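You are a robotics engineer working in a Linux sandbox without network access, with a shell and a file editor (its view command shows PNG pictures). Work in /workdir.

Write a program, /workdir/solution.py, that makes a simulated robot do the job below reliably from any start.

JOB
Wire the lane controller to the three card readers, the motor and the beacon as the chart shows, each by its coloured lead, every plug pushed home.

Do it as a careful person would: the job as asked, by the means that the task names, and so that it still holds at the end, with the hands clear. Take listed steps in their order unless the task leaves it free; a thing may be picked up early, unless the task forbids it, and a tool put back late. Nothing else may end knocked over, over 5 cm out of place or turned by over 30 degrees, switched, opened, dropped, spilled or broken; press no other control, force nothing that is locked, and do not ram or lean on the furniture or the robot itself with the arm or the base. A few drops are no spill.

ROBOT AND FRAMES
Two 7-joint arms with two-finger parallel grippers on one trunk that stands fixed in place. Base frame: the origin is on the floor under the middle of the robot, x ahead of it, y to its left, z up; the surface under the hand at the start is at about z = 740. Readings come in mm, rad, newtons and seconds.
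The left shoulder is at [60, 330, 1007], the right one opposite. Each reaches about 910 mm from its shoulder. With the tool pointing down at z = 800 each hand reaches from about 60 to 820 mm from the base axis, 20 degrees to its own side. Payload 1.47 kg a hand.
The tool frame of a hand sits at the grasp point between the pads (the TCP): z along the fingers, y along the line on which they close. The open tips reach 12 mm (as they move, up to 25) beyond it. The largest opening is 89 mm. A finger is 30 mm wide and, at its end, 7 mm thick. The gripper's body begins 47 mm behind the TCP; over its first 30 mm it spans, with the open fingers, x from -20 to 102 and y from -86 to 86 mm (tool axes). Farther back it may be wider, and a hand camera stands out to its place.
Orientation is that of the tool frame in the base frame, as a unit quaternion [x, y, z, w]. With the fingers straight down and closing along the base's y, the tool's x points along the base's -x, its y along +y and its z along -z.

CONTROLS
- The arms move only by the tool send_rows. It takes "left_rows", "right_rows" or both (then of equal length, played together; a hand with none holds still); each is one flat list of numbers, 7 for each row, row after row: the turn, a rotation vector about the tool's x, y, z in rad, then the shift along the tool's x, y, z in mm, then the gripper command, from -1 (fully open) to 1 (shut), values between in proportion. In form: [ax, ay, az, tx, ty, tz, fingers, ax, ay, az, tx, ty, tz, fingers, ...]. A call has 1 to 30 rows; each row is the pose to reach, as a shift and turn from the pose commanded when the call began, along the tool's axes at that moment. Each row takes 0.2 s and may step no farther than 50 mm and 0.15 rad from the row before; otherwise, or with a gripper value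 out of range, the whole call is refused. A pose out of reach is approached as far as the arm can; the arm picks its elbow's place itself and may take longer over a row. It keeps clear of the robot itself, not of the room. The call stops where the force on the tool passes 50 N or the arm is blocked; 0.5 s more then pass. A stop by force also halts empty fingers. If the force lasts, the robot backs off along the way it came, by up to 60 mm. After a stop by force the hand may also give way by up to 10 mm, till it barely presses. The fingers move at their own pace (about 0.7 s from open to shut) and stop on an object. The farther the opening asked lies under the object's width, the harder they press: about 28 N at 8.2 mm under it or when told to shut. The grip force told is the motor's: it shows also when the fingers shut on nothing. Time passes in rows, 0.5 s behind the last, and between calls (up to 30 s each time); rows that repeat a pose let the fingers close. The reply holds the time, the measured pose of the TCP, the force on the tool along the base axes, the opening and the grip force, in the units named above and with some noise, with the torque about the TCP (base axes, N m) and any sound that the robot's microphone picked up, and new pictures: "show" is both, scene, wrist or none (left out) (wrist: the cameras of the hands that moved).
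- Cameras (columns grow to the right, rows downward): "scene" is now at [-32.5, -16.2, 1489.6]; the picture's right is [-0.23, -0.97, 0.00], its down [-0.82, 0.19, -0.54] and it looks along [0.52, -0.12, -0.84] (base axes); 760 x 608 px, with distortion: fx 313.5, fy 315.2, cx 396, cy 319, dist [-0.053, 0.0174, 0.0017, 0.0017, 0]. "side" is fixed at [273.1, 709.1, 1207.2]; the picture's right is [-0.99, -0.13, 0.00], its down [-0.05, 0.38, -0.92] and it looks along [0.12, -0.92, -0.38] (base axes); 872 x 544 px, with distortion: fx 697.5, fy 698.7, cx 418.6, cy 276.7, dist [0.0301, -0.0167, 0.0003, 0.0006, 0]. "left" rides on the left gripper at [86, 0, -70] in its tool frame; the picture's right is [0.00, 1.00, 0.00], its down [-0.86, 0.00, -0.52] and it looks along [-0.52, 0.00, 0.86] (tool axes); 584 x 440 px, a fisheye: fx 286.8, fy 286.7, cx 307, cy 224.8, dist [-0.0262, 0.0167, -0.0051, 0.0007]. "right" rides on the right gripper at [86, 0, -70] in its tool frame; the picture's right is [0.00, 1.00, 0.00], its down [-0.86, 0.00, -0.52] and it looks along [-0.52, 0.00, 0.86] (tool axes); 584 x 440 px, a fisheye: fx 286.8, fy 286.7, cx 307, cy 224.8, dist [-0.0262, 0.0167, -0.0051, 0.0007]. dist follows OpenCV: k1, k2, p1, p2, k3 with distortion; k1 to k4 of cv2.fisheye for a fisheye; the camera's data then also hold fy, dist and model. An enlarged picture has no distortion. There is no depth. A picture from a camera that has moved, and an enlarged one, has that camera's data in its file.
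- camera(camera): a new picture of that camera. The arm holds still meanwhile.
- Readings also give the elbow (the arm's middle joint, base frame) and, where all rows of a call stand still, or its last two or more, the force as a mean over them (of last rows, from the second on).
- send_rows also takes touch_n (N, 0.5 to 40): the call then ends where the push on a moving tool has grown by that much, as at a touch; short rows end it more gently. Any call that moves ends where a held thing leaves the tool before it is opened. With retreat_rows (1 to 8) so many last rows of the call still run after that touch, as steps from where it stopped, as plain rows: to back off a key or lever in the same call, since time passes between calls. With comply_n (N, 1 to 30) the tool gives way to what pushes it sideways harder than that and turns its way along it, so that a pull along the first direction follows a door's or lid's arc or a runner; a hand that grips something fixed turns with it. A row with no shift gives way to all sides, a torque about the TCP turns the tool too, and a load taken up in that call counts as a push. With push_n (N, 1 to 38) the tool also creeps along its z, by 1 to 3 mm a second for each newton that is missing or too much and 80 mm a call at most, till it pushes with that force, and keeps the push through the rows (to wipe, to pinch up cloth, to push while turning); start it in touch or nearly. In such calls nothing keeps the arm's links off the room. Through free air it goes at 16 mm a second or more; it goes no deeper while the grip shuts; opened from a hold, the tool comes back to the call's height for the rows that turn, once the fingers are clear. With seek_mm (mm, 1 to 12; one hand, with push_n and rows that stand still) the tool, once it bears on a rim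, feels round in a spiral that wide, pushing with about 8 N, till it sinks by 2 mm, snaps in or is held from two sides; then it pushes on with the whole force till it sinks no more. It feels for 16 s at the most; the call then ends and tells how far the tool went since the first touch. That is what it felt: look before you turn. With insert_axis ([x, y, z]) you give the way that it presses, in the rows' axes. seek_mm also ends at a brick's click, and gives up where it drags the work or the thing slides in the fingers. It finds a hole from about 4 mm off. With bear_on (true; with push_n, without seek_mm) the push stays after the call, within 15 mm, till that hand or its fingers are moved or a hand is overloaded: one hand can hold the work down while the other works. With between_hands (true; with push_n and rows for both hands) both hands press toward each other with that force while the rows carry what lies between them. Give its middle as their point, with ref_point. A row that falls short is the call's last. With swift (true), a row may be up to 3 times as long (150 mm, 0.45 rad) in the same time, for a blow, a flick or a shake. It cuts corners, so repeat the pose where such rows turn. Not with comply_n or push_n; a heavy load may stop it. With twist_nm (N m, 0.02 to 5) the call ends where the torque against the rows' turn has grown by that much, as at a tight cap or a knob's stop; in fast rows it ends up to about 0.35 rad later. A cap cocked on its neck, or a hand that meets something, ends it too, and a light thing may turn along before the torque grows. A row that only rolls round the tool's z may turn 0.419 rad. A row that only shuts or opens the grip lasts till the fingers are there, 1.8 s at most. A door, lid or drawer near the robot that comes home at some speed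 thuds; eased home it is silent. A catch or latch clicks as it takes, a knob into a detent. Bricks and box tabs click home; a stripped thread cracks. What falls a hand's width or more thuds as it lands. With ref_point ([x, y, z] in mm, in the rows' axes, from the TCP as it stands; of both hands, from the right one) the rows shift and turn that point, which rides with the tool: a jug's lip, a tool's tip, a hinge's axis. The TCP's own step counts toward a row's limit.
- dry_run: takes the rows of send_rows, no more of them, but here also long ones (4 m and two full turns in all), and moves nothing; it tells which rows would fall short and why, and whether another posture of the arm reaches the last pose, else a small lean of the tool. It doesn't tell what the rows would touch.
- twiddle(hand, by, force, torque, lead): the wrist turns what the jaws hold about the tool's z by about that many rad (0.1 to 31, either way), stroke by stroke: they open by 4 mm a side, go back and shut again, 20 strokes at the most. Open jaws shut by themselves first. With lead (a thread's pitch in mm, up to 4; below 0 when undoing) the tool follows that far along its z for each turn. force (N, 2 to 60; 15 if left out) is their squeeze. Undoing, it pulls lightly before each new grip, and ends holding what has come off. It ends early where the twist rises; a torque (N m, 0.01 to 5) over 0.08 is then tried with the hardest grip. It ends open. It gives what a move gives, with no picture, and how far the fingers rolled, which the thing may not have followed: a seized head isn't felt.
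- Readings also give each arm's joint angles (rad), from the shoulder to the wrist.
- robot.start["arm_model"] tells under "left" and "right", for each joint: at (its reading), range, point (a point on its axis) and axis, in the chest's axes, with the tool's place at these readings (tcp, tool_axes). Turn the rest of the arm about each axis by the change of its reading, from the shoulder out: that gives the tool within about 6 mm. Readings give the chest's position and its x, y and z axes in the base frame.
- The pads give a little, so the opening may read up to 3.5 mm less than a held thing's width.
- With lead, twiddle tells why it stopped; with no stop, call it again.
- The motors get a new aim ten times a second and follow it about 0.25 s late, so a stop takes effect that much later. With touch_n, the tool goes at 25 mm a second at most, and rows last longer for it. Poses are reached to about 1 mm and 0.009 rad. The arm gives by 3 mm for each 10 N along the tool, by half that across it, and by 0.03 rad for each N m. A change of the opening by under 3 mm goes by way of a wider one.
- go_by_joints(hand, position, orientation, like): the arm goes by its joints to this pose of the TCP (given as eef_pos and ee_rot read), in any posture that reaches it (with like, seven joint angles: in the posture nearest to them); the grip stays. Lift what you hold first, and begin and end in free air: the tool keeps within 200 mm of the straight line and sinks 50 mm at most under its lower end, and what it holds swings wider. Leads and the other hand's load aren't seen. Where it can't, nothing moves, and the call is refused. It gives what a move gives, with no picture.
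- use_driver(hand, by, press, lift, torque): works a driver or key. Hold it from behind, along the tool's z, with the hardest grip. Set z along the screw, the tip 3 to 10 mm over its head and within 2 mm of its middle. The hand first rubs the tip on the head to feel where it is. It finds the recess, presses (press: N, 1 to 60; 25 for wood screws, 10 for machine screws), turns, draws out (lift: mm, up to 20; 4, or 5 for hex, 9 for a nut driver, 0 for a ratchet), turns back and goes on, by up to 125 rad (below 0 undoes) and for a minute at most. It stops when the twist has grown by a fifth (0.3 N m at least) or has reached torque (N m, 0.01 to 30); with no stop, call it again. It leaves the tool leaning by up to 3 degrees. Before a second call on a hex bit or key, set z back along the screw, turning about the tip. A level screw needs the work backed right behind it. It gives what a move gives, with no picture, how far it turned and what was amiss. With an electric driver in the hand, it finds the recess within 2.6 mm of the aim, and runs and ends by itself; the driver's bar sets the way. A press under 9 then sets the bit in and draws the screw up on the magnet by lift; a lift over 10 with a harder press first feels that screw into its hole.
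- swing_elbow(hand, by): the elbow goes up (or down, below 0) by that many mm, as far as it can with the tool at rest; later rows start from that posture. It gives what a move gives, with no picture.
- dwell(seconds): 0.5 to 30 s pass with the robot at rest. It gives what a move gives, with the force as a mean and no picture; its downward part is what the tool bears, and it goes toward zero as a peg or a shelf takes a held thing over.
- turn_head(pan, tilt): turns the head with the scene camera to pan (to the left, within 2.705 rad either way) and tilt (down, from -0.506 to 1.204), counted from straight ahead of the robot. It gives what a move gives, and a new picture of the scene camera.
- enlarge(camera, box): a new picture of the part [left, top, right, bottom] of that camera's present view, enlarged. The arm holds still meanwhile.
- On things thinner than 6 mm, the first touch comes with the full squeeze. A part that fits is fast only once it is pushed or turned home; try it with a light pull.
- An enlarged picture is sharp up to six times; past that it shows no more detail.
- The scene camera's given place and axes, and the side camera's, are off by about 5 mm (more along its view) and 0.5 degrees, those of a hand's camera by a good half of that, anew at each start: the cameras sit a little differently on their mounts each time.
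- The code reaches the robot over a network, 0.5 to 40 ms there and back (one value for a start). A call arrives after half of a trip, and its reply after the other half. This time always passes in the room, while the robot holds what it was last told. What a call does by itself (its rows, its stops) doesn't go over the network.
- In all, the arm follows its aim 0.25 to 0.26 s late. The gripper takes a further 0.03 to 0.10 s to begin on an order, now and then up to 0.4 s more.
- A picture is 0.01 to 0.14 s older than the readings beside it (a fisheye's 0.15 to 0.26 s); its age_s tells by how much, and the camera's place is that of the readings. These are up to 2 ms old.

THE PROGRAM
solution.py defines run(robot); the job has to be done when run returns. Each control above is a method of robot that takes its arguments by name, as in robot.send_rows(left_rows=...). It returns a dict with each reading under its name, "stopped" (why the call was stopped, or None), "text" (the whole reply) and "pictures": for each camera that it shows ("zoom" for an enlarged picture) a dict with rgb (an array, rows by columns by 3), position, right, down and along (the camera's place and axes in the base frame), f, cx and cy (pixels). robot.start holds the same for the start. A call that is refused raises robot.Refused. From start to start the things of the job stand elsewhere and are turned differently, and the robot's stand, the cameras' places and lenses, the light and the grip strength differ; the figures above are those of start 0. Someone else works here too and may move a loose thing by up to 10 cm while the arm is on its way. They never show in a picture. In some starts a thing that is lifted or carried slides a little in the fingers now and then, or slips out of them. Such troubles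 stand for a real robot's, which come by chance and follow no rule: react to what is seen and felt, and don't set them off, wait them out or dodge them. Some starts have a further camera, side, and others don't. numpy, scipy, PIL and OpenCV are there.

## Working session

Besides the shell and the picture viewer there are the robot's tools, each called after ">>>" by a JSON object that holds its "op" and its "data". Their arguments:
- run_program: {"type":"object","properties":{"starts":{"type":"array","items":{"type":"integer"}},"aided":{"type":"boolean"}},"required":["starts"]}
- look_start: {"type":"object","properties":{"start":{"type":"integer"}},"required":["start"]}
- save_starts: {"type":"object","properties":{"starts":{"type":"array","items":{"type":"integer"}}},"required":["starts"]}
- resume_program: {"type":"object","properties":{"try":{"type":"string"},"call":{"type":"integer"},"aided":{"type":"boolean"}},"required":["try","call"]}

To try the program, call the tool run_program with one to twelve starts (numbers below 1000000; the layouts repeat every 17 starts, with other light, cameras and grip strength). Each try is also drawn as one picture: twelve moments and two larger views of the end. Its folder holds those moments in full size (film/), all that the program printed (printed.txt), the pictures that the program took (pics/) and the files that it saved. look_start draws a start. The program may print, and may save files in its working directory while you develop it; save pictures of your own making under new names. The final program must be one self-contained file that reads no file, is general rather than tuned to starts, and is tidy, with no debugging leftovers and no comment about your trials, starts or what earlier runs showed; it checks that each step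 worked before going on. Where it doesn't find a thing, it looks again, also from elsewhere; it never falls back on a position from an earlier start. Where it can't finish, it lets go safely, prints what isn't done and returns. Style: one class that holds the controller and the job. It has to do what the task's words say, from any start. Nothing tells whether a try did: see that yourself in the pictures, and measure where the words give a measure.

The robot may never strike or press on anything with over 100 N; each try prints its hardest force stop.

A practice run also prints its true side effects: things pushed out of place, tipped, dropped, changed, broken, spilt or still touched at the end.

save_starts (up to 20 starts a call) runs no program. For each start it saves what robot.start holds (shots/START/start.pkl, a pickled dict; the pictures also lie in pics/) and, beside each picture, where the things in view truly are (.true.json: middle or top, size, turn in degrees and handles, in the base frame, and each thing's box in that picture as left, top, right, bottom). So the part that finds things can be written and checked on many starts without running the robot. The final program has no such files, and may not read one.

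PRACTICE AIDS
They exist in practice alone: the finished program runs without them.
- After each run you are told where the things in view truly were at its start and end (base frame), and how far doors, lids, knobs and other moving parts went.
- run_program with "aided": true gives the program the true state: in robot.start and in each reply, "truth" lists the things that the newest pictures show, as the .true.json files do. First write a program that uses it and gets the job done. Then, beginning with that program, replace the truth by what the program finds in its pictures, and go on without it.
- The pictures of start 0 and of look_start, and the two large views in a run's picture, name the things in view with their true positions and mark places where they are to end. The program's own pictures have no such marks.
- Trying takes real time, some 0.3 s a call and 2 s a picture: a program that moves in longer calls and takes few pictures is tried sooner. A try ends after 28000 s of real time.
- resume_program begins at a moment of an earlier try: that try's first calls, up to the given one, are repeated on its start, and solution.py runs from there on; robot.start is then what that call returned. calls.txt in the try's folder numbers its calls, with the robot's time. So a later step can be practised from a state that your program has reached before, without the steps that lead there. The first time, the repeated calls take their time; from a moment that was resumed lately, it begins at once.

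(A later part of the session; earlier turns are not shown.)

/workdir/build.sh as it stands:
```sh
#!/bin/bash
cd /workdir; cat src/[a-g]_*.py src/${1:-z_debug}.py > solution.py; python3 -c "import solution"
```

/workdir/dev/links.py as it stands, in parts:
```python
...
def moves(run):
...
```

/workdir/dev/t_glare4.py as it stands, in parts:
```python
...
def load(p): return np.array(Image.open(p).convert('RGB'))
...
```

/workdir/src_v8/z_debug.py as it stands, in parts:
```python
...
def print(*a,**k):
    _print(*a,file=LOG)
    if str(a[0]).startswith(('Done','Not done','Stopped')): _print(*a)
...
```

View /workdir/v/t.png

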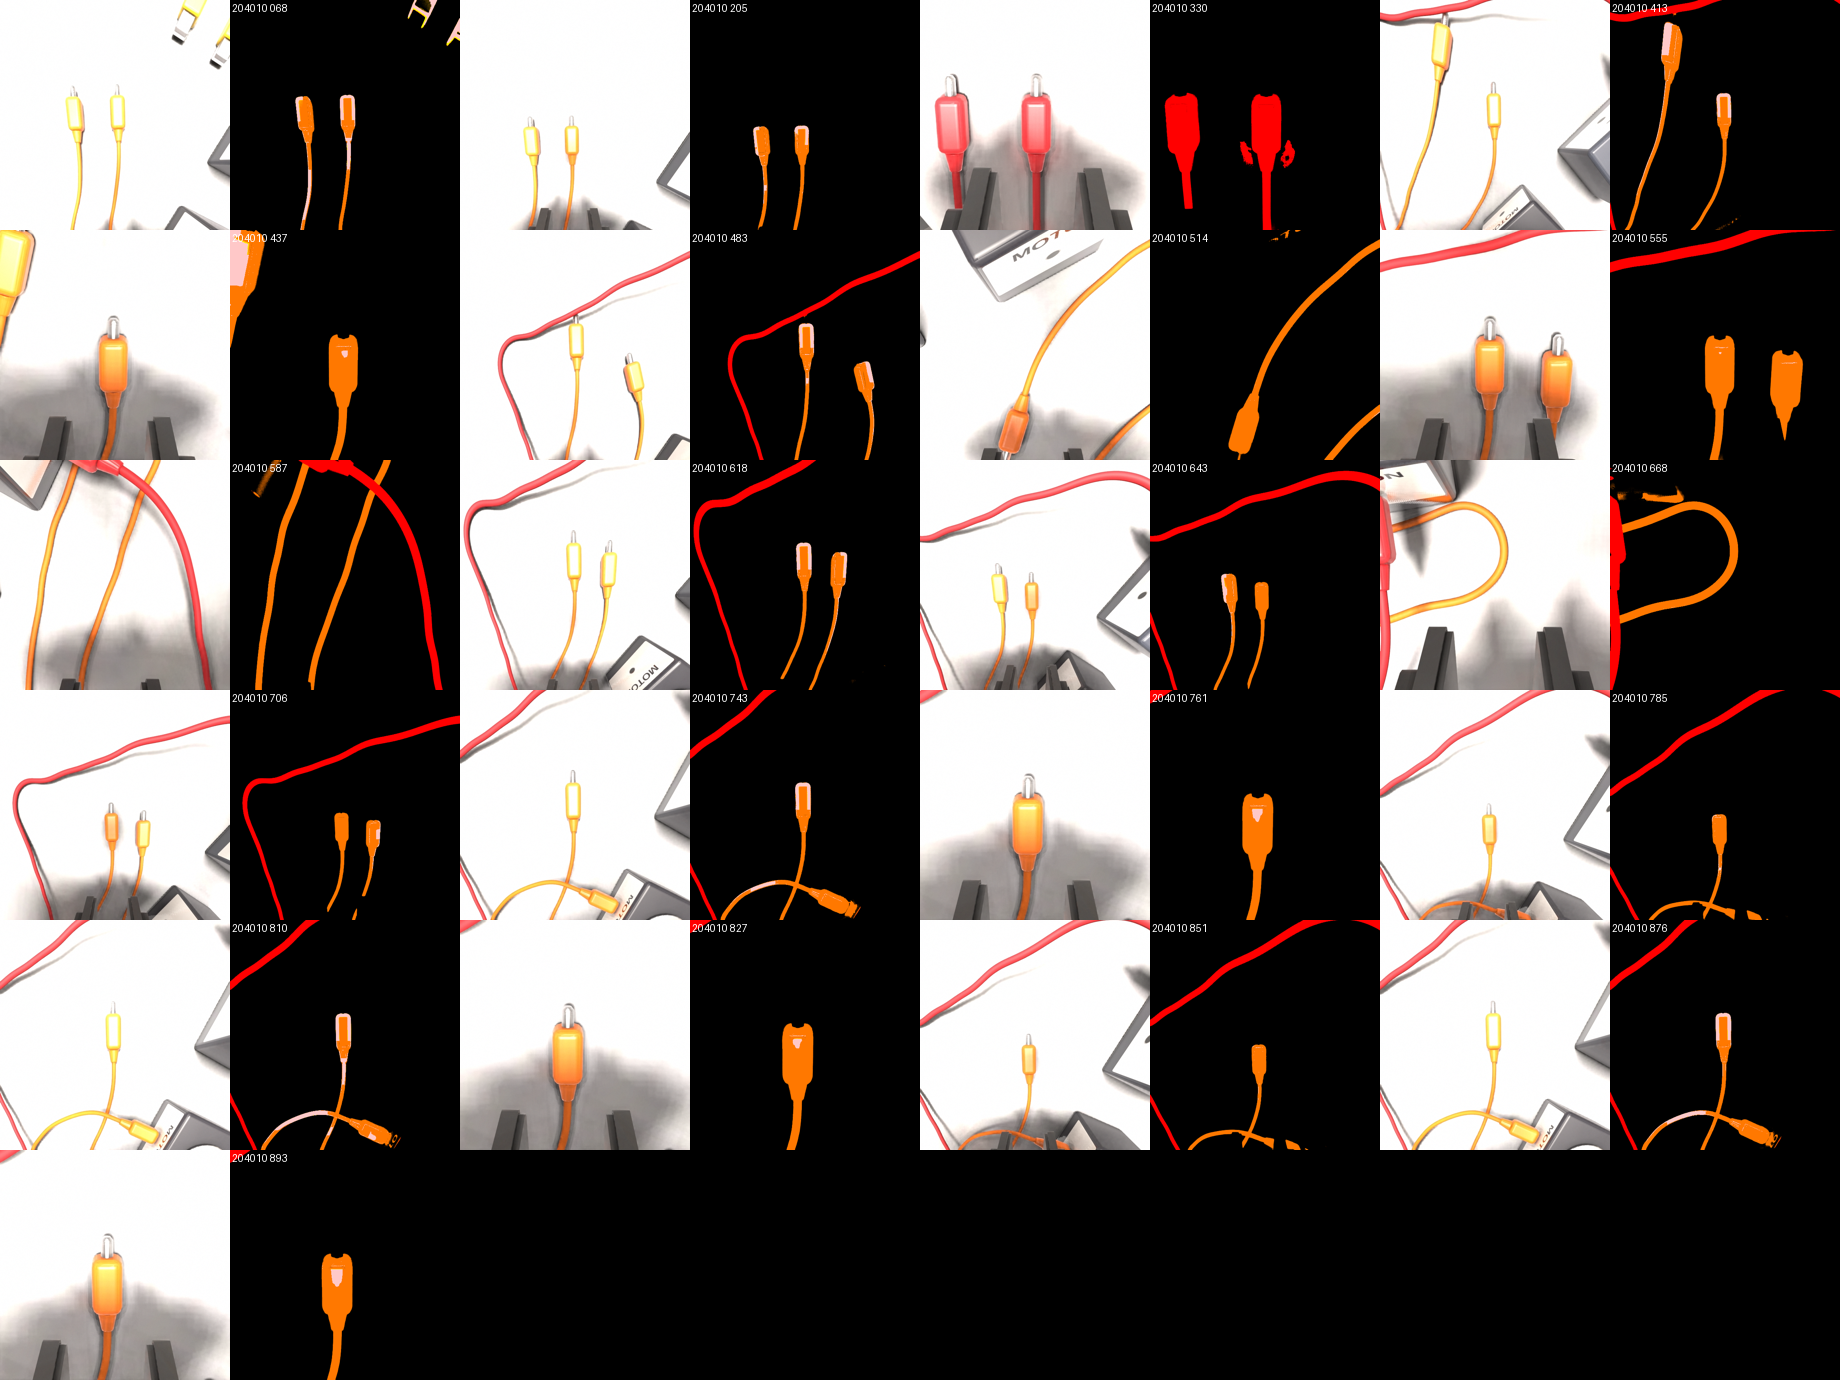

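```bash
cd /workdir && ./build.sh z_debug && awk 'length>120' src/[a-g]_*.py
```

```text
(no output)
```

>>> {"op": "run_program", "data": {"starts": [204010,119005]}}

```text
start 204010: the program ran to its end; ended at 683 s after 342 calls; force stops 0; side effects: none; picture: runs/050_start204010/film.png
truly, at the start (base frame, mm): yellow lead middle [650.0, 192.0, 743.0]; yellow plug middle [632.0, 54.0, 747.0], turned -179.0 degrees; yellow plug middle [672.0, 54.0, 747.0], turned -179.0 degrees; green lead middle [478.0, 383.0, 745.0]; green plug middle [427.0, 254.0, 747.0], turned 171.0 degrees; green plug middle [465.0, 245.0, 747.0], turned 164.0 degrees; blue lead middle [493.0, 339.0, 753.0]; blue plug middle [514.0, 185.0, 748.0], turned -120.0 degrees; blue plug middle [555.0, 198.0, 748.0], turned -114.0 degrees; red lead middle [372.0, -70.0, 736.0]; red plug middle [430.0, 54.0, 747.0], turned -34.0 degrees; red plug middle [463.0, 31.0, 747.0], turned -34.0 degrees; orange lead middle [642.0, -183.0, 743.0]; orange plug middle [577.0, -66.0, 747.0], turned 28.0 degrees; orange plug middle [612.0, -47.0, 747.0], turned 28.0 degrees
truly, at the end (base frame, mm): yellow lead middle [654.0, 305.0, 761.0]; yellow plug middle [702.0, 350.0, 780.0], turned -89.0 degrees; yellow plug middle [702.0, 172.0, 781.0], turned -90.0 degrees; green lead middle [571.0, 198.0, 756.0]; green plug middle [702.0, 126.0, 780.0], turned -90.0 degrees; green plug middle [702.0, 270.0, 780.0], turned -90.0 degrees; blue lead middle [602.0, 257.0, 766.0]; blue plug middle [702.0, 80.0, 780.0], turned 90.0 degrees; blue plug middle [702.0, 430.0, 780.0], turned 90.0 degrees; red lead middle [589.0, -108.0, 762.0]; red plug middle [701.0, 34.0, 780.0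], turned -90.0 degrees; red plug middle [701.0, -250.0, 780.0], turned -90.0 degrees; orange lead middle [570.0, -64.0, 757.0]; orange plug middle [701.0, -12.0, 780.0], turned -90.0 degrees; orange plug middle [701.0, -130.0, 781.0], turned -90.0 degrees
Done: every plug is home.
steps 14 tows 2 setbacks 2 leant 0 refused 0

start 119005: the program ran to its end; ended at 574 s after 286 calls; force stops 0; side effects: none; picture: runs/050_start119005/film.png
truly, at the start (base frame, mm): yellow lead middle [499.0, 94.0, 743.0]; yellow plug middle [539.0, -40.0, 747.0], turned -154.0 degrees; yellow plug middle [575.0, -21.0, 747.0], turned -156.0 degrees; green lead middle [309.0, 163.0, 743.0]; green plug middle [311.0, 24.0, 747.0], turned -171.0 degrees; green plug middle [351.0, 30.0, 747.0], turned -171.0 degrees; blue lead middle [456.0, 191.0, 744.0]; blue plug middle [397.0, 47.0, 747.0], turned 165.0 degrees; blue plug middle [433.0, 36.0, 747.0], turned 171.0 degrees; red lead middle [327.0, -243.0, 743.0]; red plug middle [324.0, -106.0, 747.0], turned -7.0 degrees; red plug middle [364.0, -111.0, 747.0], turned -7.0 degrees; orange lead middle [502.0, -398.0, 743.0]; orange plug middle [502.0, -261.0, 747.0], turned -8.0 degrees; orange plug middle [542.0, -267.0, 747.0], turned -8.0 degrees
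truly, at the end (base frame, mm): yellow lead middle [492.0, 117.0, 758.0]; yellow plug middle [602.0, 200.0, 780.0], turned -89.0 degrees; yellow plug middle [602.0, 22.0, 780.0], turned -91.0 degrees; green lead middle [470.0, 49.0, 760.0]; green plug middle [602.0, -24.0, 781.0], turned -90.0 degrees; green plug middle [602.0, 120.0, 780.0], turned -90.0 degrees; blue lead middle [479.0, 106.0, 759.0]; blue plug middle [601.0, -69.0, 780.0], turned -91.0 degrees; blue plug middle [602.0, 280.0, 780.0], turned -90.0 degrees; red lead middle [488.0, -258.0, 763.0]; red plug middle [601.0, -116.0, 781.0], turned -90.0 degrees; red plug middle [601.0, -400.0, 780.0], turned -90.0 degrees; orange lead middle [469.0, -222.0, 758.0]; orange plug middle [601.0, -162.0, 781.0], turned -90.0 degrees; orange plug middle [600.0, -280.0, 780.0], turned -90.0 degrees
Done: every plug is home.
steps 11 tows 1 setbacks 0 leant 0 refused 0
```

```bash
cd /workdir && ls runs/049_start119005 runs/049_start119005/film; cat dev/seq.py; awk '{printf "%s:%.1f%s ", $1, $2-p, substr($4,1,2); p=$2} END{print ""}' runs/049_start119005/calls.txt | fold -w 220; cat runs/050_start119005/log.txt | grep -v "^      \." | cut -c1-190 | grep "WIRE\|TOW"
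```

```text
runs/049_start119005:
calls.txt
film
film.png
pics
printed.txt
solution.py

runs/049_start119005/film:
00_0s.png
01_15s.png
02_38s.png
03_65s.png
04_93s.png
05_128s.png
06_177s.png
07_230s.png
08_294s.png
09_373s.png
10_471s.png
11_574s.png
"""python3 dev/seq.py RUN first last : left scene zooms of each survey"""
import sys,glob,json
from PIL import Image, ImageDraw
import numpy as np
run=sys.argv[1]
P=sorted(glob.glob(f'runs/{run}/pics/*_zoom.png'),key=lambda p:int(p.split('/')[-1].split('_')[0]))
S=[p for p in P if json.load(open(p[:-4]+'.json'))['position'][2]>1400]
S=[a for a,b in zip(S,S[1:]) if int(b.split('/')[-1].split('_')[0])-int(a.split('/')[-1].split('_')[0])==1]
print(len(S))
S=S[int(sys.argv[2]):int(sys.argv[3])]
box=[int(x) for x in sys.argv[4].split(',')] if len(sys.argv)>4 else (200,80,760,500)
ims=[]
for p in S:
    im=Image.open(p).crop(box); im=im.resize((400,int(400*im.size[1]/im.size[0]))); ImageDraw.Draw(im).text((3,3),p.split('/')[-1],fill=(255,0,255)); ims.append(np.array(im.convert('RGB')))
while len(ims)%4: ims.append(ims[0]*0)
Image.fromarray(np.vstack([np.hstack(ims[i:i+4]) for i in range(0,len(ims),4)])).save('v/t.png')
1:3.3go 2:2.9go 3:1.0tu 4:0.1en 5:0.3en 6:0.2en 7:1.3tu 8:3.1go 9:1.6se 10:0.0en 11:0.9se 12:2.5go 13:1.8se 14:0.0en 15:2.0se 16:2.8go 17:1.7se 18:0.0en 19:1.2se 20:4.0go 21:2.5se 22:0.0en 23:1.2se 24:2.3go 25:1.8se 26:0
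.0en 27:1.3se 28:3.2go 29:3.0go 30:1.5se 31:0.0en 32:1.1se 33:4.5go 34:1.7se 35:0.0en 36:1.4se 37:2.2go 38:1.5se 39:0.0en 40:1.2se 41:3.5go 42:1.7se 43:0.0en 44:1.3se 45:2.6go 46:1.7se 47:0.0en 48:2.5se 49:3.1go 50:0.0en
 51:1.9en 52:0.0en 53:7.8go 54:1.8se 55:0.0en 56:2.2se 57:0.0en 58:2.0se 59:2.1se 60:1.1se 61:1.5se 62:7.5se 63:0.0en 64:2.9se 65:1.2se 66:3.5se 67:1.8se 68:1.5se 69:1.1se 70:1.3se 71:1.7go 72:0.0en 73:0.1en 74:7.5go 75:
1.7se 76:0.0en 77:1.9se 78:0.0en 79:2.1se 80:2.1se 81:1.1se 82:1.5se 83:7.3se 84:0.0en 85:2.9se 86:1.1se 87:3.6se 88:1.7se 89:1.6se 90:1.1se 91:1.1se 92:2.6go 93:0.0en 94:0.0en 95:6.7go 96:1.8se 97:0.0en 98:2.3se 99:0.0e
n 100:1.8se 101:2.1se 102:1.2se 103:1.5se 104:7.3se 105:6.7se 106:0.0en 107:3.1se 108:1.2se 109:3.7se 110:1.8se 111:1.5se 112:1.1se 113:1.1se 114:2.1go 115:0.0en 116:0.0en 117:7.4go 118:1.8se 119:0.0en 120:2.6se 121:2.2s
e 122:1.1se 123:1.7se 124:4.6se 125:1.8se 126:1.5se 127:1.1se 128:1.4se 129:2.4go 130:0.0en 131:0.0en 132:7.2go 133:1.8se 134:0.0en 135:1.9se 136:0.1en 137:2.1se 138:2.1se 139:1.2se 140:1.5se 141:6.3se 142:0.1en 143:2.8s
e 144:1.2se 145:3.8se 146:1.7se 147:1.5se 148:1.1se 149:1.3se 150:2.1go 151:0.0en 152:0.1en 153:4.9go 154:1.7se 155:0.0en 156:2.4se 157:0.0en 158:2.2se 159:2.2se 160:1.1se 161:1.7se 162:1.6se 163:7.9se 164:7.3se 165:0.0e
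n 166:3.2se 167:1.1se 168:3.9se 169:1.7se 170:1.6se 171:1.1se 172:1.1se 173:1.7go 174:0.0en 175:0.0en 176:7.9go 177:1.8se 178:0.0en 179:2.1se 180:0.0en 181:2.0se 182:1.9se 183:1.2se 184:1.5se 185:1.5se 186:7.5se 187:7.0s
e 188:0.0en 189:3.1se 190:1.1se 191:6.2se 192:0.7se 193:1.6se 194:0.7se 195:0.7se 196:1.4go 197:0.0en 198:0.0en 199:4.5se 200:0.0en 201:1.6se 202:1.2se 203:4.1go 204:0.0en 205:0.0en 206:6.6go 207:1.7se 208:0.0en 209:2.2s
e 210:0.0en 211:2.1se 212:2.2se 213:1.1se 214:1.7se 215:9.4se 216:8.9se 217:0.1en 218:3.1se 219:1.1se 220:3.3se 221:1.8se 222:1.5se 223:1.1se 224:1.1se 225:2.5go 226:0.0en 227:0.1en 228:4.5go 229:1.7se 230:0.1en 231:1.8s
e 232:0.1en 233:2.0se 234:2.2se 235:1.1se 236:1.5se 237:7.3se 238:6.4se 239:0.0en 240:3.1se 241:1.1se 242:3.8se 243:1.8se 244:1.9se 245:1.2se 246:1.1se 247:2.6go 248:0.1en 249:0.0en 250:4.8go 251:1.7se 252:0.0en 253:2.2s
e 254:0.0en 255:1.9se 256:2.1se 257:1.1se 258:1.6se 259:6.9se 260:6.3se 261:0.0en 262:2.9se 263:1.1se 264:4.1se 265:1.7se 266:1.5se 267:1.1se 268:1.3se 269:2.0go 270:0.0en 271:0.0en 272:2.9go 273:1.7se 274:0.0en 275:2.1s
e 276:0.1en 277:2.3se 278:2.1se 279:1.1se 280:1.6se 281:7.5se 282:6.9se 283:0.0en 284:3.1se 285:1.2se 286:4.0se 287:1.7se 288:1.7se 289:1.1se 290:1.3se 291:2.4go 292:0.0en 293:0.0en 
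#52 t75 WIRE orange [ 542.2 -266.7  747.    80.     0.     0. ] fit 0.87 -> 8 right 0.26
#73 t120 WIRE orange [ 521.4 -218.1  747.    35.2    0.     0. ] fit 0.88 -> 7 right 0.26
#94 t165 WIRE yellow [539.  -38.7 747.  295.6   0.    0. ] fit 0.93 -> 1 left 0.26
#116 t214 TOW yellow [570.7 -13.2 747.  298.2   0.    0. ] fit 0.92 left at [549.8  29.8 743.  482.8] grip [552.7  25.3 768.6 662.8  14.9   0. ] to [484.7  54.7 768.6 -23.6  14.9   0. ] crow
#131 t244 WIRE yellow [529.8  19.8 747.  308.6   0.    0. ] fit 0.92 -> 3 left 0.26
#152 t283 WIRE blue [428.3  41.7 747.  261.6   0.    0. ] fit 0.92 fl -> 0 left 0.1
#175 t333 WIRE blue [403.1 110.  747.  280.8   0.    0. ] fit 0.91 fl -> 5 left 0.1
#198 t389 WIRE red [ 364.4 -109.7  747.    81.6    0.     0. ] fit 0.95 -> 9 right 0.26
#220 t439 WIRE red [ 326.1 -107.1  747.    99.2    0.     0. ] fit 0.96 -> 6 right 0.26
#242 t485 WIRE green [351.3  32.5 747.  280.5   0.    0. ] fit 0.87 -> 2 left 0.26
#264 t530 WIRE green [312.7  24.1 747.  262.2   0.    0. ] fit 0.88 -> 4 left 0.26
```

```bash
cd /workdir && cat > solution.py <<'E'
def run(robot):
    print("\n".join(l for l in robot.start["text"].splitlines() if not l.startswith(("right_", "chest", "head"))))
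    print(robot.start["stopped"])
E
```

```text
(no output)
```

>>> {"op": "resume_program", "data": {"try": "049_start119005", "call": 191}}

```text
start 119005: the program ran to its end; ended at 375 s after 0 calls; force stops 0; side effects: wire blue a is still touched; picture: runs/051_start119005/film.png
truly, at the start (base frame, mm): yellow lead middle [499.0, 94.0, 743.0]; yellow plug middle [539.0, -40.0, 747.0], turned -154.0 degrees; yellow plug middle [575.0, -21.0, 747.0], turned -156.0 degrees; green lead middle [309.0, 163.0, 743.0]; green plug middle [311.0, 24.0, 747.0], turned -171.0 degrees; green plug middle [351.0, 30.0, 747.0], turned -171.0 degrees; blue lead middle [456.0, 191.0, 744.0]; blue plug middle [397.0, 47.0, 747.0], turned 165.0 degrees; blue plug middle [433.0, 36.0, 747.0], turned 171.0 degrees; red lead middle [327.0, -243.0, 743.0]; red plug middle [324.0, -106.0, 747.0], turned -7.0 degrees; red plug middle [364.0, -111.0, 747.0], turned -7.0 degrees; orange lead middle [502.0, -398.0, 743.0]; orange plug middle [502.0, -261.0, 747.0], turned -8.0 degrees; orange plug middle [542.0, -267.0, 747.0], turned -8.0 degrees
truly, at the end (base frame, mm): yellow lead middle [494.0, 118.0, 758.0]; yellow plug middle [602.0, 200.0, 780.0], turned -90.0 degrees; yellow plug middle [602.0, 22.0, 780.0], turned -91.0 degrees; green lead middle [309.0, 163.0, 743.0]; green plug middle [311.0, 24.0, 747.0], turned -171.0 degrees; green plug middle [351.0, 30.0, 747.0], turned -171.0 degrees; blue lead middle [480.0, 106.0, 760.0]; blue plug middle [602.0, -70.0, 781.0], turned -91.0 degrees; blue plug middle [602.0, 280.0, 780.0], turned -90.0 degrees; red lead middle [327.0, -243.0, 743.0]; red plug middle [324.0, -106.0,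 747.0], turned -7.0 degrees; red plug middle [364.0, -111.0, 747.0], turned -7.0 degrees; orange lead middle [469.0, -225.0, 760.0]; orange plug middle [600.0, -162.0, 781.0], turned -90.0 degrees; orange plug middle [601.0, -280.0, 781.0], turned -90.0 degrees
time: 375.4
left_eef_pos: [594.4, -68.3, 805.4]
left_ee_rot: [0.999, -0.004, 0.026, 0.029]
left_force: [-0.8, -0.6, -0.8]
left_mean force: [-7.29, -2.14, -0.6]
left_moment: [0.0, -0.02, 0.04]
left_width: 16.2
left_finger_force: 27.6
left_joint angles: [3.058, -1.347, -1.751, 1.292, -1.332, 1.391, 1.169]
left_elbow: [350.6, 303.2, 1064.6]
left hand out of reach, approached as far as the arm can: row 11, 12, 13, 14, 15, 16, 17, 18, 25, 26, 27, 28, 29, 30 (row 11: joint 1 at its end (1 is at the shoulder); short by 0.0 mm and 0.0 rad)
left joints allow a turn about the tool's z of: [4.189, -1.745]
the left tool went since the first touch: [7.1, 1.5, 1.4]
heard: snap
stopped in row 30 (left hand): it sank and bears again, or is held from two sides; the commanded pose is now the measured one
stopped in row 30 (left hand): it sank and bears again, or is held from two sides; the commanded pose is now the measured one
```

>>> {"op": "resume_program", "data": {"try": "049_start119005", "call": 192}}

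```text
start 119005: the program ran to its end; ended at 377 s after 0 calls; force stops 0; side effects: wire blue a is still touched; picture: runs/052_start119005/film.png
truly, at the start (base frame, mm): yellow lead middle [499.0, 94.0, 743.0]; yellow plug middle [539.0, -40.0, 747.0], turned -154.0 degrees; yellow plug middle [575.0, -21.0, 747.0], turned -156.0 degrees; green lead middle [309.0, 163.0, 743.0]; green plug middle [311.0, 24.0, 747.0], turned -171.0 degrees; green plug middle [351.0, 30.0, 747.0], turned -171.0 degrees; blue lead middle [456.0, 191.0, 744.0]; blue plug middle [397.0, 47.0, 747.0], turned 165.0 degrees; blue plug middle [433.0, 36.0, 747.0], turned 171.0 degrees; red lead middle [327.0, -243.0, 743.0]; red plug middle [324.0, -106.0, 747.0], turned -7.0 degrees; red plug middle [364.0, -111.0, 747.0], turned -7.0 degrees; orange lead middle [502.0, -398.0, 743.0]; orange plug middle [502.0, -261.0, 747.0], turned -8.0 degrees; orange plug middle [542.0, -267.0, 747.0], turned -8.0 degrees
truly, at the end (base frame, mm): yellow lead middle [494.0, 118.0, 758.0]; yellow plug middle [602.0, 200.0, 780.0], turned -90.0 degrees; yellow plug middle [602.0, 22.0, 780.0], turned -91.0 degrees; green lead middle [309.0, 163.0, 743.0]; green plug middle [311.0, 24.0, 747.0], turned -171.0 degrees; green plug middle [351.0, 30.0, 747.0], turned -171.0 degrees; blue lead middle [480.0, 106.0, 760.0]; blue plug middle [602.0, -70.0, 781.0], turned -91.0 degrees; blue plug middle [602.0, 280.0, 780.0], turned -90.0 degrees; red lead middle [327.0, -243.0, 743.0]; red plug middle [324.0, -106.0, 747.0], turned -7.0 degrees; red plug middle [364.0, -111.0, 747.0], turned -7.0 degrees; orange lead middle [469.0, -225.0, 760.0]; orange plug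 middle [600.0, -162.0, 781.0], turned -90.0 degrees; orange plug middle [601.0, -280.0, 781.0], turned -90.0 degrees
time: 377.1
left_eef_pos: [594.4, -68.3, 805.3]
left_ee_rot: [0.999, -0.004, 0.026, 0.028]
left_force: [-1.1, 0.2, 1.0]
left_mean force: [-1.73, 0.56, 1.5]
left_moment: [0.05, -0.05, 0.05]
left_width: 16.2
left_finger_force: 27.6
left_joint angles: [3.051, -1.391, -1.695, 1.29, -1.389, 1.431, 1.176]
left_elbow: [352.6, 304.2, 1054.6]
left joints allow a turn about the tool's z of: [4.189, -1.745]
None
```

```bash
cd /workdir && cp solution.py dev/probe.py && ./build.sh z_final
```

```text
(no output)
```

View /workdir/runs/049_start119005/film/09_373s.png

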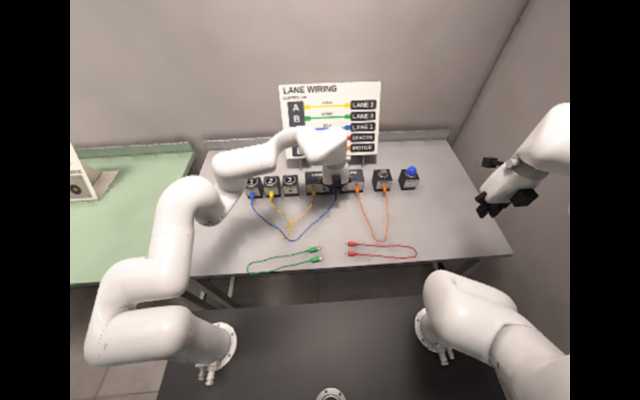

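```bash
cd /workdir && sed -n 186,204p runs/049_start119005/calls.txt | tr '\n' ';'; echo; grep -A0 "^#1[789][0-9] " runs/050_start119005/moves.txt | cut -c1-210 | sed -n 3,22p; python3 - <<'E'
import pickle
s=pickle.load(open('/workdir/shots/5/start.pkl','rb'))
for h in ('left','right'): print(h,s['arm_model'][h]['range'])
E
grep -c "at its end" runs/0[2-5]*/moves.txt | grep -v ":0"; ls runs/*/moves.txt | wc -l
```

```text
186 353.7 s send_rows;187 360.7 s send_rows;188 360.7 s enlarge;189 363.8 s send_rows;190 364.9 s send_rows;191 371.1 s send_rows;192 371.8 s send_rows;193 373.4 s send_rows;194 374.1 s send_rows;195 374.8 s send_rows;196 376.2 s go_by_joints;197 376.2 s enlarge;198 376.2 s enlarge;199 380.7 s send_rows;200 380.7 s enlarge;201 382.3 s send_rows;202 383.5 s send_rows;203 387.6 s go_by_joints;204 387.6 s enlarge;
#171 t330.1 send_rows left 3 [590.4 280.5 840.   -0.3   3.6   0.2] [0.251, 0.332, -0.164, 2.023, 0.068, 0.731, 0.044] w 24.0 0.1 F [0.4, -0.1, 0.8] ["left joints allow a turn about the tool's z of: [3.316, -3.6
--
#172 t331.3 send_rows left 3 [561.3 283.3 904.7  -0.2   3.6   0.1] [0.265, 0.14, -0.175, 2.077, 0.021, 0.866, 0.075] w 24.0 0.1 F [0.2, -1.0, -0.7] ["left joints allow a turn about the tool's z of: [3.142, -2.9
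#173 t333.1 go_by_joints left 0 [ 299.7  459.8 1020.    -0.1   -0.     0.1] [-0.48, -0.723, -0.012, 2.501, -0.009, 1.363, -0.489] w 24.0 0.0 F [-0.1, 0.1, -0.4] []
#176 t339.1 go_by_joints left 0 [354.7 225.3 905.1 -79.1   5.6  -0.1] [1.292, -0.853, -0.946, 2.67, -0.67, 1.091, -0.522] w 24.0 0.1 F [-0.4, 0.4, 0.3] []
--
#177 t340.8 send_rows left 6 [381.7 215.5 832.4 -79.3   6.    0.2] [1.491, -0.614, -1.271, 2.681, -0.752, 0.763, -0.536] w 24.0 0.1 F [-1.2, -0.1, -0.3] ["left joints allow a turn about the tool's z of: [2.793,
--
#179 t343.0 send_rows left 6 [403.1 117.6 832.8 -79.7   5.9  -0. ] [2.028, -0.424, -1.532, 2.499, -0.571, 0.674, -0.452] w 24.0 0.0 F [1.3, 0.7, 0.3] ["left joints allow a turn about the tool's z of: [2.967, -3
--
#181 t345.3 send_rows left 5 [397.5 116.9 790.4 -79.7   5.8   0. ] [2.281, -0.401, -1.824, 2.531, -0.634, 0.532, -0.412] w 24.0 0.2 F [0.7, -0.5, -0.3] ["left joints allow a turn about the tool's z of: [2.967, 
--
#182 t347.2 send_rows left 7 [402.1 116.5 772.4 -79.8   5.3   0.1] [2.419, -0.435, -1.976, 2.508, -0.707, 0.506, -0.363] w 24.0 0.1 F [-0.2, 0.2, -0.4] ["left joints allow a turn about the tool's z of: [2.967, 
--
#183 t348.3 send_rows left 3 [399.9 117.7 770.7 -79.7   5.8   0. ] [2.41, -0.436, -1.977, 2.519, -0.712, 0.49, -0.365] w 24.0 0.5 F [0.7, 0.4, 0.4] ["left joints allow a turn about the tool's z of: [2.967, -3.8
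--
#184 t349.9 send_rows left 4 [399.9 117.7 770.8 -79.7   5.8   0. ] [2.41, -0.436, -1.976, 2.519, -0.712, 0.49, -0.365] w 17.2 0.4 F [0.8, 0.2, 0.7] ["left joints allow a turn about the tool's z of: [2.967, -3.8
--
#185 t351.4 send_rows left 4 [400.  117.7 770.8 -79.7   5.8   0. ] [2.41, -0.435, -1.976, 2.519, -0.712, 0.49, -0.365] w 16.1 28.1 F [-0.9, -1.0, 0.2] ["left joints allow a turn about the tool's z of: [2.967, -
--
left [[-3.05433, 3.05433], [-2.02458, 2.05949], [-3.05433, 3.05433], [-0.05236, 3.15905], [-3.05433, 3.05433], [-1.65806, 3.10669], [-3.05433, 3.05433]]
right [[-3.05433, 3.05433], [-2.02458, 2.05949], [-3.05433, 3.05433], [-0.05236, 3.15905], [-3.05433, 3.05433], [-1.65806, 3.10669], [-3.05433, 3.05433]]
runs/050_start119005/moves.txt:2
100
```

```bash
cd /workdir && grep "^#1[89][0-9] " runs/050_start119005/moves.txt | sed 's/"left joints allow[^"]*"//' | cut -c1-330 | tail -12; python3 - <<'E'
import glob,re,numpy as np
rows=[]
for f in sorted(glob.glob('/workdir/runs/*/moves.txt')):
    for l in open(f):
        m=re.match(r'#(\d+) t\S+ (\w+) (\w+) \d+ \[([^\]]*)\] \[([^\]]*)\]',l)
        if m: rows.append((f.split('/')[3],int(m[1]),m[2],m[3],np.array(m[4].split(),float),np.array(m[5].split(','),float)))
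print(len(rows))
J=np.array([r[5] for r in rows])
print(np.percentile(J,[0,0.1,1,5,50,95,99,99.9,100],axis=0).round(2))
import collections
for j in (0,2,4,6):
    c=collections.Counter(r[0] for r in rows if abs(r[5][j])>2.8)
    print(j+1,dict(c))
c=collections.Counter(r[0] for r in rows if abs(r[5][0])>2.2); print(len(c),dict(c))
E
```

```text
#185 t351.4 send_rows left 4 [400.  117.7 770.8 -79.7   5.8   0. ] [2.41, -0.435, -1.976, 2.519, -0.712, 0.49, -0.365] w 16.1 28.1 F [-0.9, -1.0, 0.2] []
#186 t358.9 send_rows left 16 [465.3  33.1 831.2 -44.3   5.8  -0.2] [2.8, -0.438, -2.143, 2.166, -0.552, 0.7, 0.243] w 16.1 27.9 F [-0.2, -0.5, 0.2] []
#187 t365.8 send_rows left 16 [560.6 -69.8 828.3   0.2   5.7   0.1] [3.06, -1.141, -1.885, 1.445, -1.192, 1.312, 1.265] w 16.1 28.0 F [0.3, 0.1, -0.9] []
#189 t368.8 send_rows left 11 [576.4 -69.4 804.7  -0.3   5.8   0.1] [3.061, -1.278, -1.808, 1.382, -1.332, 1.372, 1.25] w 16.1 27.7 F [0.8, 1.1, 0.4] []
#190 t369.9 send_rows left 3 [574.8 -69.6 804.3  -0.    5.7  -0.2] [3.056, -1.278, -1.808, 1.393, -1.332, 1.367, 1.26] w 16.1 28.0 F [0.2, -1.0, -0.2] []
#191 t379.1 send_rows left 30 [592.  -68.5 804.5  -1.1   4.   -1.6] [3.072, -1.326, -1.775, 1.3, -1.333, 1.393, 1.178] w 16.1 28.5 F [-0.5, -0.6, -0.5] ['left hand out of reach, approached as far as the arm can: row 8, 9, 10, 11, 12, 13, 14, 15, 16, 17, 18, 29, 30 (row 8: joint 1 at its end (1 is at the shoulder); short by 0.0 m
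#192 t380.8 send_rows left 6 [592.1 -68.5 804.5  -1.1   4.   -1.6] [3.058, -1.459, -1.604, 1.295, -1.51, 1.518, 1.192] w 16.1 28.3 F [-0.3, -0.1, 0.5] []
#193 t382.4 send_rows left 4 [592.1 -68.6 804.5  -1.1   4.   -1.6] [3.058, -1.459, -1.604, 1.295, -1.51, 1.518, 1.192] w 23.9 0.1 F [0.4, 0.4, 0.2] []
#194 t383.5 send_rows left 3 [588.7 -67.  840.   -1.1   4.1  -1.6] [3.051, -1.407, -1.571, 1.299, -1.468, 1.562, 1.192] w 23.9 0.1 F [-0.4, -0.4, -0.1] []
#195 t384.4 send_rows left 3 [589.9 -66.6 866.   -1.1   4.   -1.6] [3.063, -1.368, -1.552, 1.269, -1.438, 1.597, 1.178] w 23.9 0.1 F [-0.1, -0.7, -0.2] ['left hand out of reach, approached as far as the arm can: row 1 (row 1: joint 1 at its end (1 is at the shoulder); short by 4.0 mm and 0.0 rad)', ]
#196 t389.1 go_by_joints left 0 [ 299.8  460.  1020.4   -0.1    0.2   -0.1] [-0.48, -0.724, -0.014, 2.501, -0.005, 1.363, -0.49] w 23.9 0.1 F [1.3, -0.6, -0.1] []
#199 t393.9 go_by_joints right 0 [ 320.3 -229.9  905.1   81.7   14.7   -0.1] [-0.593, -0.922, 0.724, 2.796, 0.867, 1.257, -1.866] w 24.0 0.0 F [0.2, 0.3, -0.7] []
24254
[[-2.93 -1.6  -2.76 -0.06 -3.08 -1.5  -3.08]
 [-2.47 -1.47 -2.4   0.38 -1.74 -1.25 -2.88]
 [-1.84 -1.   -1.95  1.22 -1.18 -0.48 -2.61]
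 [-1.1  -0.73 -0.74  1.47 -0.75  0.14 -2.12]
 [ 0.25  0.31 -0.01  2.17  0.12  0.67 -0.41]
 [ 1.09  0.78  1.56  2.75  1.04  1.36  2.3 ]
 [ 2.1   0.93  2.06  2.92  1.32  1.38  2.7 ]
 [ 2.82  1.24  2.37  3.08  1.94  1.94  3.  ]
 [ 3.08  1.56  3.08  3.13  2.73  2.13  3.08]]
1 {'016_start10': 9, '016_start8': 1, '018_start19': 1, '019_start39': 10, '050_start119005': 8}
3 {'016_start0': 2, '016_start9': 3}
5 {'016_start10': 2}
7 {'014_start13': 2, '015_start13': 2, '016_start0': 19, '016_start10': 12, '016_start8': 6, '016_start9': 9, '018_start22': 12, '019_start39': 2, '022_start1004': 7, '023_start1020': 2, '027_start1024': 6, '027_start1025': 2, '027_start1026': 68, '029_start1026': 11, '033_start1043': 12, '039_start1111': 1, '042_start1111': 3, '043_start1118': 5, '043_start1126': 1}
48 {'015_start13': 1, '016_start0': 3, '016_start10': 43, '016_start8': 42, '016_start9': 34, '017_start17': 6, '017_start26': 4, '017_start27': 1, '018_start19': 1, '018_start22': 2, '019_start24': 10, '019_start30': 1, '019_start31': 1, '019_start39': 17, '022_start1008': 3, '022_start1010': 11, '023_start1012': 5, '023_start1013': 1, '023_start1016': 8, '023_start1017': 1, '023_start1020': 3, '027_start1025': 3, '027_start1026': 17, '027_start1030': 1, '027_start1033': 7, '027_start1037': 3, '027_start1047': 1, '027_start1050': 1, '027_start1067': 8, '033_start1027': 11, '033_start1029': 5, '033_start1034': 1, '033_start1064': 1, '033_start1081': 1, '039_start1111': 8, '043_start1118': 1, '043_start1119': 1, '043_start1131': 5, '043_start1132': 1, '046_start1183': 1, '048_start1200': 1, '048_start1217': 1, '048_start1234': 1, '048_start1251': 1, '048_start1268': 1, '048_start1285': 1, '050_start119005': 17, '050_start204010': 1}
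```

```bash
cd /workdir && python3 - <<'E'
import glob,re,numpy as np
for f in sorted(glob.glob('/workdir/runs/0[2-5]*/moves.txt')):
    for l in open(f):
        m=re.match(r'#(\d+) t\S+ (\w+) (\w+) 30 \[([^\]]*)\] \[([^\]]*)\]',l)
        if m:
            j=np.array(m[5].split(','),float)
            if abs(j[0])>1.9 or abs(j[2])>2.3 or j[1]<0: print(f.split('/')[3],m[1],m[3],m[4],j,'snap' in l)
E
cat runs/0[2-5]*/moves.txt | grep -c "first touch"; grep -h "out of reach" runs/0[3-5]*/moves.txt | sed 's/.*(row [0-9]*: //' | cut -c1-40 | sort | uniq -c
```

```text
022_start1005 253 left 592.5  80.1 803.9  -0.2  12.3   0.  [-1.733 -0.901  2.044  1.869  0.993  0.806 -0.14 ] True
022_start1005 297 left 590.4 125.6 804.5   0.2  12.3   0.7 [-1.669 -1.042  1.866  1.934  1.196  0.935 -0.312] True
022_start1007 329 left 591.3 169.7 804.9  -0.1  13.3   0.2 [-1.772 -0.84   1.991  2.026  1.065  0.749 -0.367] True
022_start1008 87 right  590.4 -161.9  804.2    0.3   11.9   -0.3 [-1.777 -0.848  1.993  2.     1.047  0.784 -0.342] True
022_start1008 191 left 593.3 -69.1 804.   -0.2   3.9  -1.6 [-1.829 -1.175  1.998  1.307  1.077  1.227  0.155] True
022_start1008 213 right  591.3 -399.9  803.2   -0.1   13.1    0.4 [-2.241 -0.703  2.047  2.107  1.087  0.714 -0.873] True
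022_start1008 235 right  592.1 -115.7  804.     0.1   12.3   -0.5 [-1.747 -0.878  2.021  1.93   1.011  0.791 -0.218] True
022_start1009 272 left 690.6 219.7 803.8   0.1  13.4   1.3 [-2.166 -0.955  2.138  1.663  0.981  0.831 -0.365] True
022_start1010 155 left 594.8 380.  804.5  -0.1   3.1   0.5 [ 2.3   -0.574 -2.334  1.986 -0.599  0.77   0.311] True
022_start1010 176 left 591.7  30.3 804.   -0.3  12.5   0.4 [-1.679 -1.019  1.988  1.754  1.051  0.902 -0.059] True
022_start1011 81 left 541.2  71.8 803.2   0.4  12.7   0.2 [-1.496 -0.949  1.897  2.03   1.122  0.836 -0.164] True
022_start1011 167 right 540.4 -65.6 804.2  -0.   12.4  -0.5 [-1.597 -0.759  2.065  2.039  0.878  0.688 -0.028] True
022_start1011 210 right  541.1 -111.4  803.6   -0.1   13.1   -0.8 [-1.489 -0.963  1.847  2.101  1.182  0.845 -0.281] True
022_start1011 232 left 539.3 169.6 802.5   0.5  14.1   0.4 [-1.531 -0.885  1.843  2.211  1.208  0.764 -0.424] True
022_start1011 254 left 541.3  26.  803.7   0.2  12.6   0.3 [-1.508 -0.949  1.953  1.932  1.049  0.84  -0.035] True
023_start1012 270 right  591.  -400.   803.3   -0.3   12.9    0.7 [-2.288 -0.651  2.108  2.11   1.019  0.672 -0.834] True
023_start1012 291 right  590.2 -115.6  803.2   -0.    12.5   -0.3 [-1.77  -0.826  2.07   1.95   0.958  0.738 -0.192] True
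023_start1012 335 left 591.1 -24.4 803.7   0.5  12.3   1.2 [-1.656 -1.161  1.918  1.587  1.107  1.031  0.063] True
023_start1014 217 right 591.1 -65.4 804.1  -0.3  12.7  -0.9 [-1.693 -0.963  2.     1.836  1.028  0.85  -0.108] True
023_start1016 257 right  592.9 -450.1  805.    -0.2    3.4    1.  [-2.529 -0.688  2.192  1.929  0.782  0.874 -0.738] True
023_start1020 66 right  540.6 -330.1  803.4   -0.4   12.6    0.3 [-1.885 -0.653  1.899  2.307  1.112  0.658 -0.764] True
023_start1020 87 right  541.6 -212.4  803.8    0.1   12.2    0.7 [-1.677 -0.702  1.923  2.246  1.066  0.672 -0.473] True
023_start1020 152 right  540.6 -450.4  803.6   -0.3   12.1    0.5 [-2.244 -0.628  1.969  2.241  1.087  0.7   -1.016] True
023_start1020 173 right  541.  -165.8  803.5   -0.3   12.3   -0.5 [-1.574 -0.826  1.883  2.185  1.107  0.752 -0.368] True
023_start1020 336 left 545.7 229.8 801.    0.3   3.4   0.1 [-1.874 -0.653  2.03   2.136  0.827  0.803 -0.354] True
027_start1022 296 left 589.9 126.4 804.5  -0.2  12.9   0.1 [-1.682 -0.983  1.908  1.953  1.162  0.876 -0.316] True
027_start1024 303 left 590.9 170.2 804.5  -0.2  12.4   0.1 [-1.785 -0.831  2.     2.019  1.045  0.759 -0.358] True
027_start1025 87 right  590.4 -161.5  803.9   -0.    12.3   -0.3 [-1.766 -0.859  1.986  2.004  1.058  0.78  -0.339] True
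027_start1025 191 left 594.6 -70.5 805.    0.4   2.4   1.1 [-1.868 -1.211  1.984  1.208  1.045  1.306  0.213] True
027_start1025 213 right  590.9 -399.7  803.7   -0.2   13.2    0.5 [-2.236 -0.709  2.042  2.108  1.096  0.717 -0.874] True
027_start1025 235 right  591.3 -115.2  803.7   -0.3   12.4   -0.5 [-1.751 -0.864  2.035  1.936  0.991  0.775 -0.202] True
027_start1026 366 left 693.3 219.6 802.4   0.1   2.6   0.7 [ 2.798 -0.892 -2.403  1.442 -0.686  1.025  0.552] True
027_start1033 150 right  591.8 -328.2  804.8   -0.7   10.5   -3.4 [-2.178 -0.6    2.176  2.117  0.759  0.602 -0.487] False
027_start1033 292 left  590.9 -120.5  803.1   -0.1   12.5    1.3 [-1.773 -1.206  2.04   1.237  0.956  1.084  0.33 ] True
027_start1033 314 right  593.6 -449.7  801.7   -0.2    4.2    0.2 [ 2.211 -0.583 -2.382  1.967 -0.56   0.737  0.152] True
027_start1037 66 right  540.5 -330.1  803.     0.1   13.1    0.5 [-1.887 -0.642  1.904  2.314  1.124  0.644 -0.787] True
027_start1037 87 right  540.8 -211.7  803.6    0.1   12.7   -0.2 [-1.677 -0.677  1.944  2.258  1.03   0.63  -0.443] True
027_start1037 152 right  540.7 -449.8  803.4    0.    13.1    0.2 [-2.239 -0.618  1.974  2.253  1.103  0.675 -1.037] True
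027_start1037 173 right  539.5 -166.1  803.8    0.5   12.7   -0.5 [-1.571 -0.803  1.894  2.199  1.105  0.724 -0.384] True
027_start1067 293 right  593.3 -449.9  804.    -0.1    3.8    0.2 [-2.524 -0.682  2.197  1.939  0.775  0.848 -0.735] True
029_start1026 329 left 689.5 220.  804.   -0.   12.4  -0.1 [-2.169 -0.965  2.119  1.653  1.018  0.874 -0.391] True
033_start1027 155 left 594.4 380.1 804.6  -0.1   2.9  -0.2 [ 2.307 -0.571 -2.344  1.984 -0.572  0.77   0.29 ] True
033_start1027 176 left 590.9  30.6 804.3  -0.1  12.9  -1.  [-1.672 -1.014  1.984  1.772  1.087  0.894 -0.08 ] True
033_start1028 89 left 541.7  71.4 805.    0.2  12.2   0.8 [-1.499 -0.953  1.892  2.018  1.103  0.855 -0.154] True
033_start1028 175 right 540.3 -65.5 802.8  -0.3  12.6  -0.9 [-1.585 -0.78   2.053  2.037  0.894  0.695 -0.028] True
033_start1028 218 right  540.8 -111.7  804.2   -0.1   12.7   -1.  [-1.491 -0.962  1.845  2.098  1.168  0.85  -0.272] True
033_start1028 240 left 541.4 170.1 803.3   0.1  12.7  -0.4 [-1.56  -0.874  1.847  2.19   1.189  0.794 -0.429] True
033_start1028 262 left 542.2  25.5 803.9  -0.1  11.8   0.8 [-1.532 -0.932  1.976  1.916  1.005  0.841 -0.016] True
033_start1029 270 right  590.5 -399.9  802.5   -0.2   12.6    0.6 [-2.309 -0.632  2.135  2.112  0.986  0.656 -0.815] True
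033_start1029 291 right  590.  -115.8  803.7   -0.2   13.3    0.3 [-1.744 -0.848  2.04   1.958  1.011  0.744 -0.22 ] True
033_start1029 335 left 590.  -23.8 804.8   0.1  12.6   0.5 [-1.653 -1.143  1.929  1.606  1.108  1.012  0.049] True
033_start1031 216 right 590.7 -66.7 802.5   0.4  14.7   1.6 [-1.686 -0.929  2.021  1.888  1.082  0.775 -0.169] True
033_start1031 260 left 590.9  25.7 805.5   0.3  11.9   0.9 [-1.693 -1.002  2.012  1.735  1.002  0.904 -0.014] True
033_start1043 408 left 690.  220.5 803.8  -0.3  12.3  -0.4 [-2.166 -0.979  2.103  1.646  1.044  0.894 -0.408] True
039_start1111 349 left 694.7 380.1 804.6  -0.    3.6  -0.1 [-2.564 -0.962  2.204  1.487  0.862  1.068 -0.543] True
039_start1116 216 right 589.7 -65.3 803.5   0.   13.7  -0.9 [-1.682 -0.946  2.011  1.861  1.023  0.81  -0.113] True
039_start1116 260 left 590.2  25.8 802.9   0.4  12.7   0.8 [-1.677 -1.014  2.002  1.749  1.026  0.89  -0.023] True
042_start1111 199 left 691.7 218.7 803.9   0.4  12.9   1.8 [-2.154 -0.983  2.11   1.644  0.995  0.862 -0.354] True
043_start1118 346 left  588.7 -120.1  803.5   -0.1   13.     0.9 [-1.761 -1.189  2.056  1.265  0.942  1.054  0.33 ] True
043_start1124 209 left 589.5  80.7 803.5  -0.5  12.7  -0.2 [-1.77  -0.826  2.117  1.899  0.913  0.731 -0.108] True
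043_start1124 297 left 588.7 126.1 803.6  -0.1  12.6   0.1 [-1.696 -0.939  1.944  1.96   1.119  0.838 -0.293] True
043_start1126 340 left 591.  169.8 803.8   0.2  12.1  -0.1 [-1.806 -0.808  2.028  2.018  1.016  0.744 -0.337] True
043_start1131 268 right  591.1 -400.3  803.8   -0.    12.3    0.9 [-2.29  -0.658  2.101  2.101  1.014  0.693 -0.834] True
043_start1131 289 right  589.5 -115.5  804.1   -0.    12.6   -0.2 [-1.733 -0.876  2.016  1.944  1.023  0.784 -0.223] True
043_start1131 310 left 592.3 119.6 804.1   0.1  12.4   0.9 [-1.702 -0.965  1.939  1.925  1.105  0.86  -0.264] True
043_start1131 332 left 592.  -24.5 803.2   0.3  12.7   0.9 [-1.656 -1.152  1.929  1.595  1.105  1.014  0.058] True
043_start1133 217 right 591.4 -65.2 804.6  -0.5  12.2  -1.1 [-1.696 -0.967  1.997  1.827  1.019  0.864 -0.099] True
050_start119005 87 right  591.1 -162.   802.4    0.3   13.3   -0.6 [-1.754 -0.871  1.981  2.014  1.084  0.763 -0.358] True
050_start119005 191 left 592.  -68.5 804.5  -1.1   4.   -1.6 [ 3.072 -1.326 -1.775  1.3   -1.333  1.393  1.178] True
050_start119005 213 right  590.9 -400.1  803.3   -0.2   13.1    0.5 [-2.217 -0.737  2.014  2.103  1.124  0.744 -0.89 ] True
050_start119005 235 right  592.  -115.9  803.3   -0.1   12.3   -0.2 [-1.737 -0.894  2.007  1.93   1.035  0.803 -0.229] True
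703
      2 joint 1 at its end (1 is at the shoulder
```

```bash
cd /workdir && ./build.sh z_final && rm -rf src_v9 && cp -r src src_v9 && tail -5 solution.py && awk 'length>120' solution.py; md5sum solution.py
```

```text
            print("Done: every plug is home.")


def run(robot):
    Wirer(robot).work()
10792cf1d32d5c735d0cfe69c3f55eba  solution.py
```

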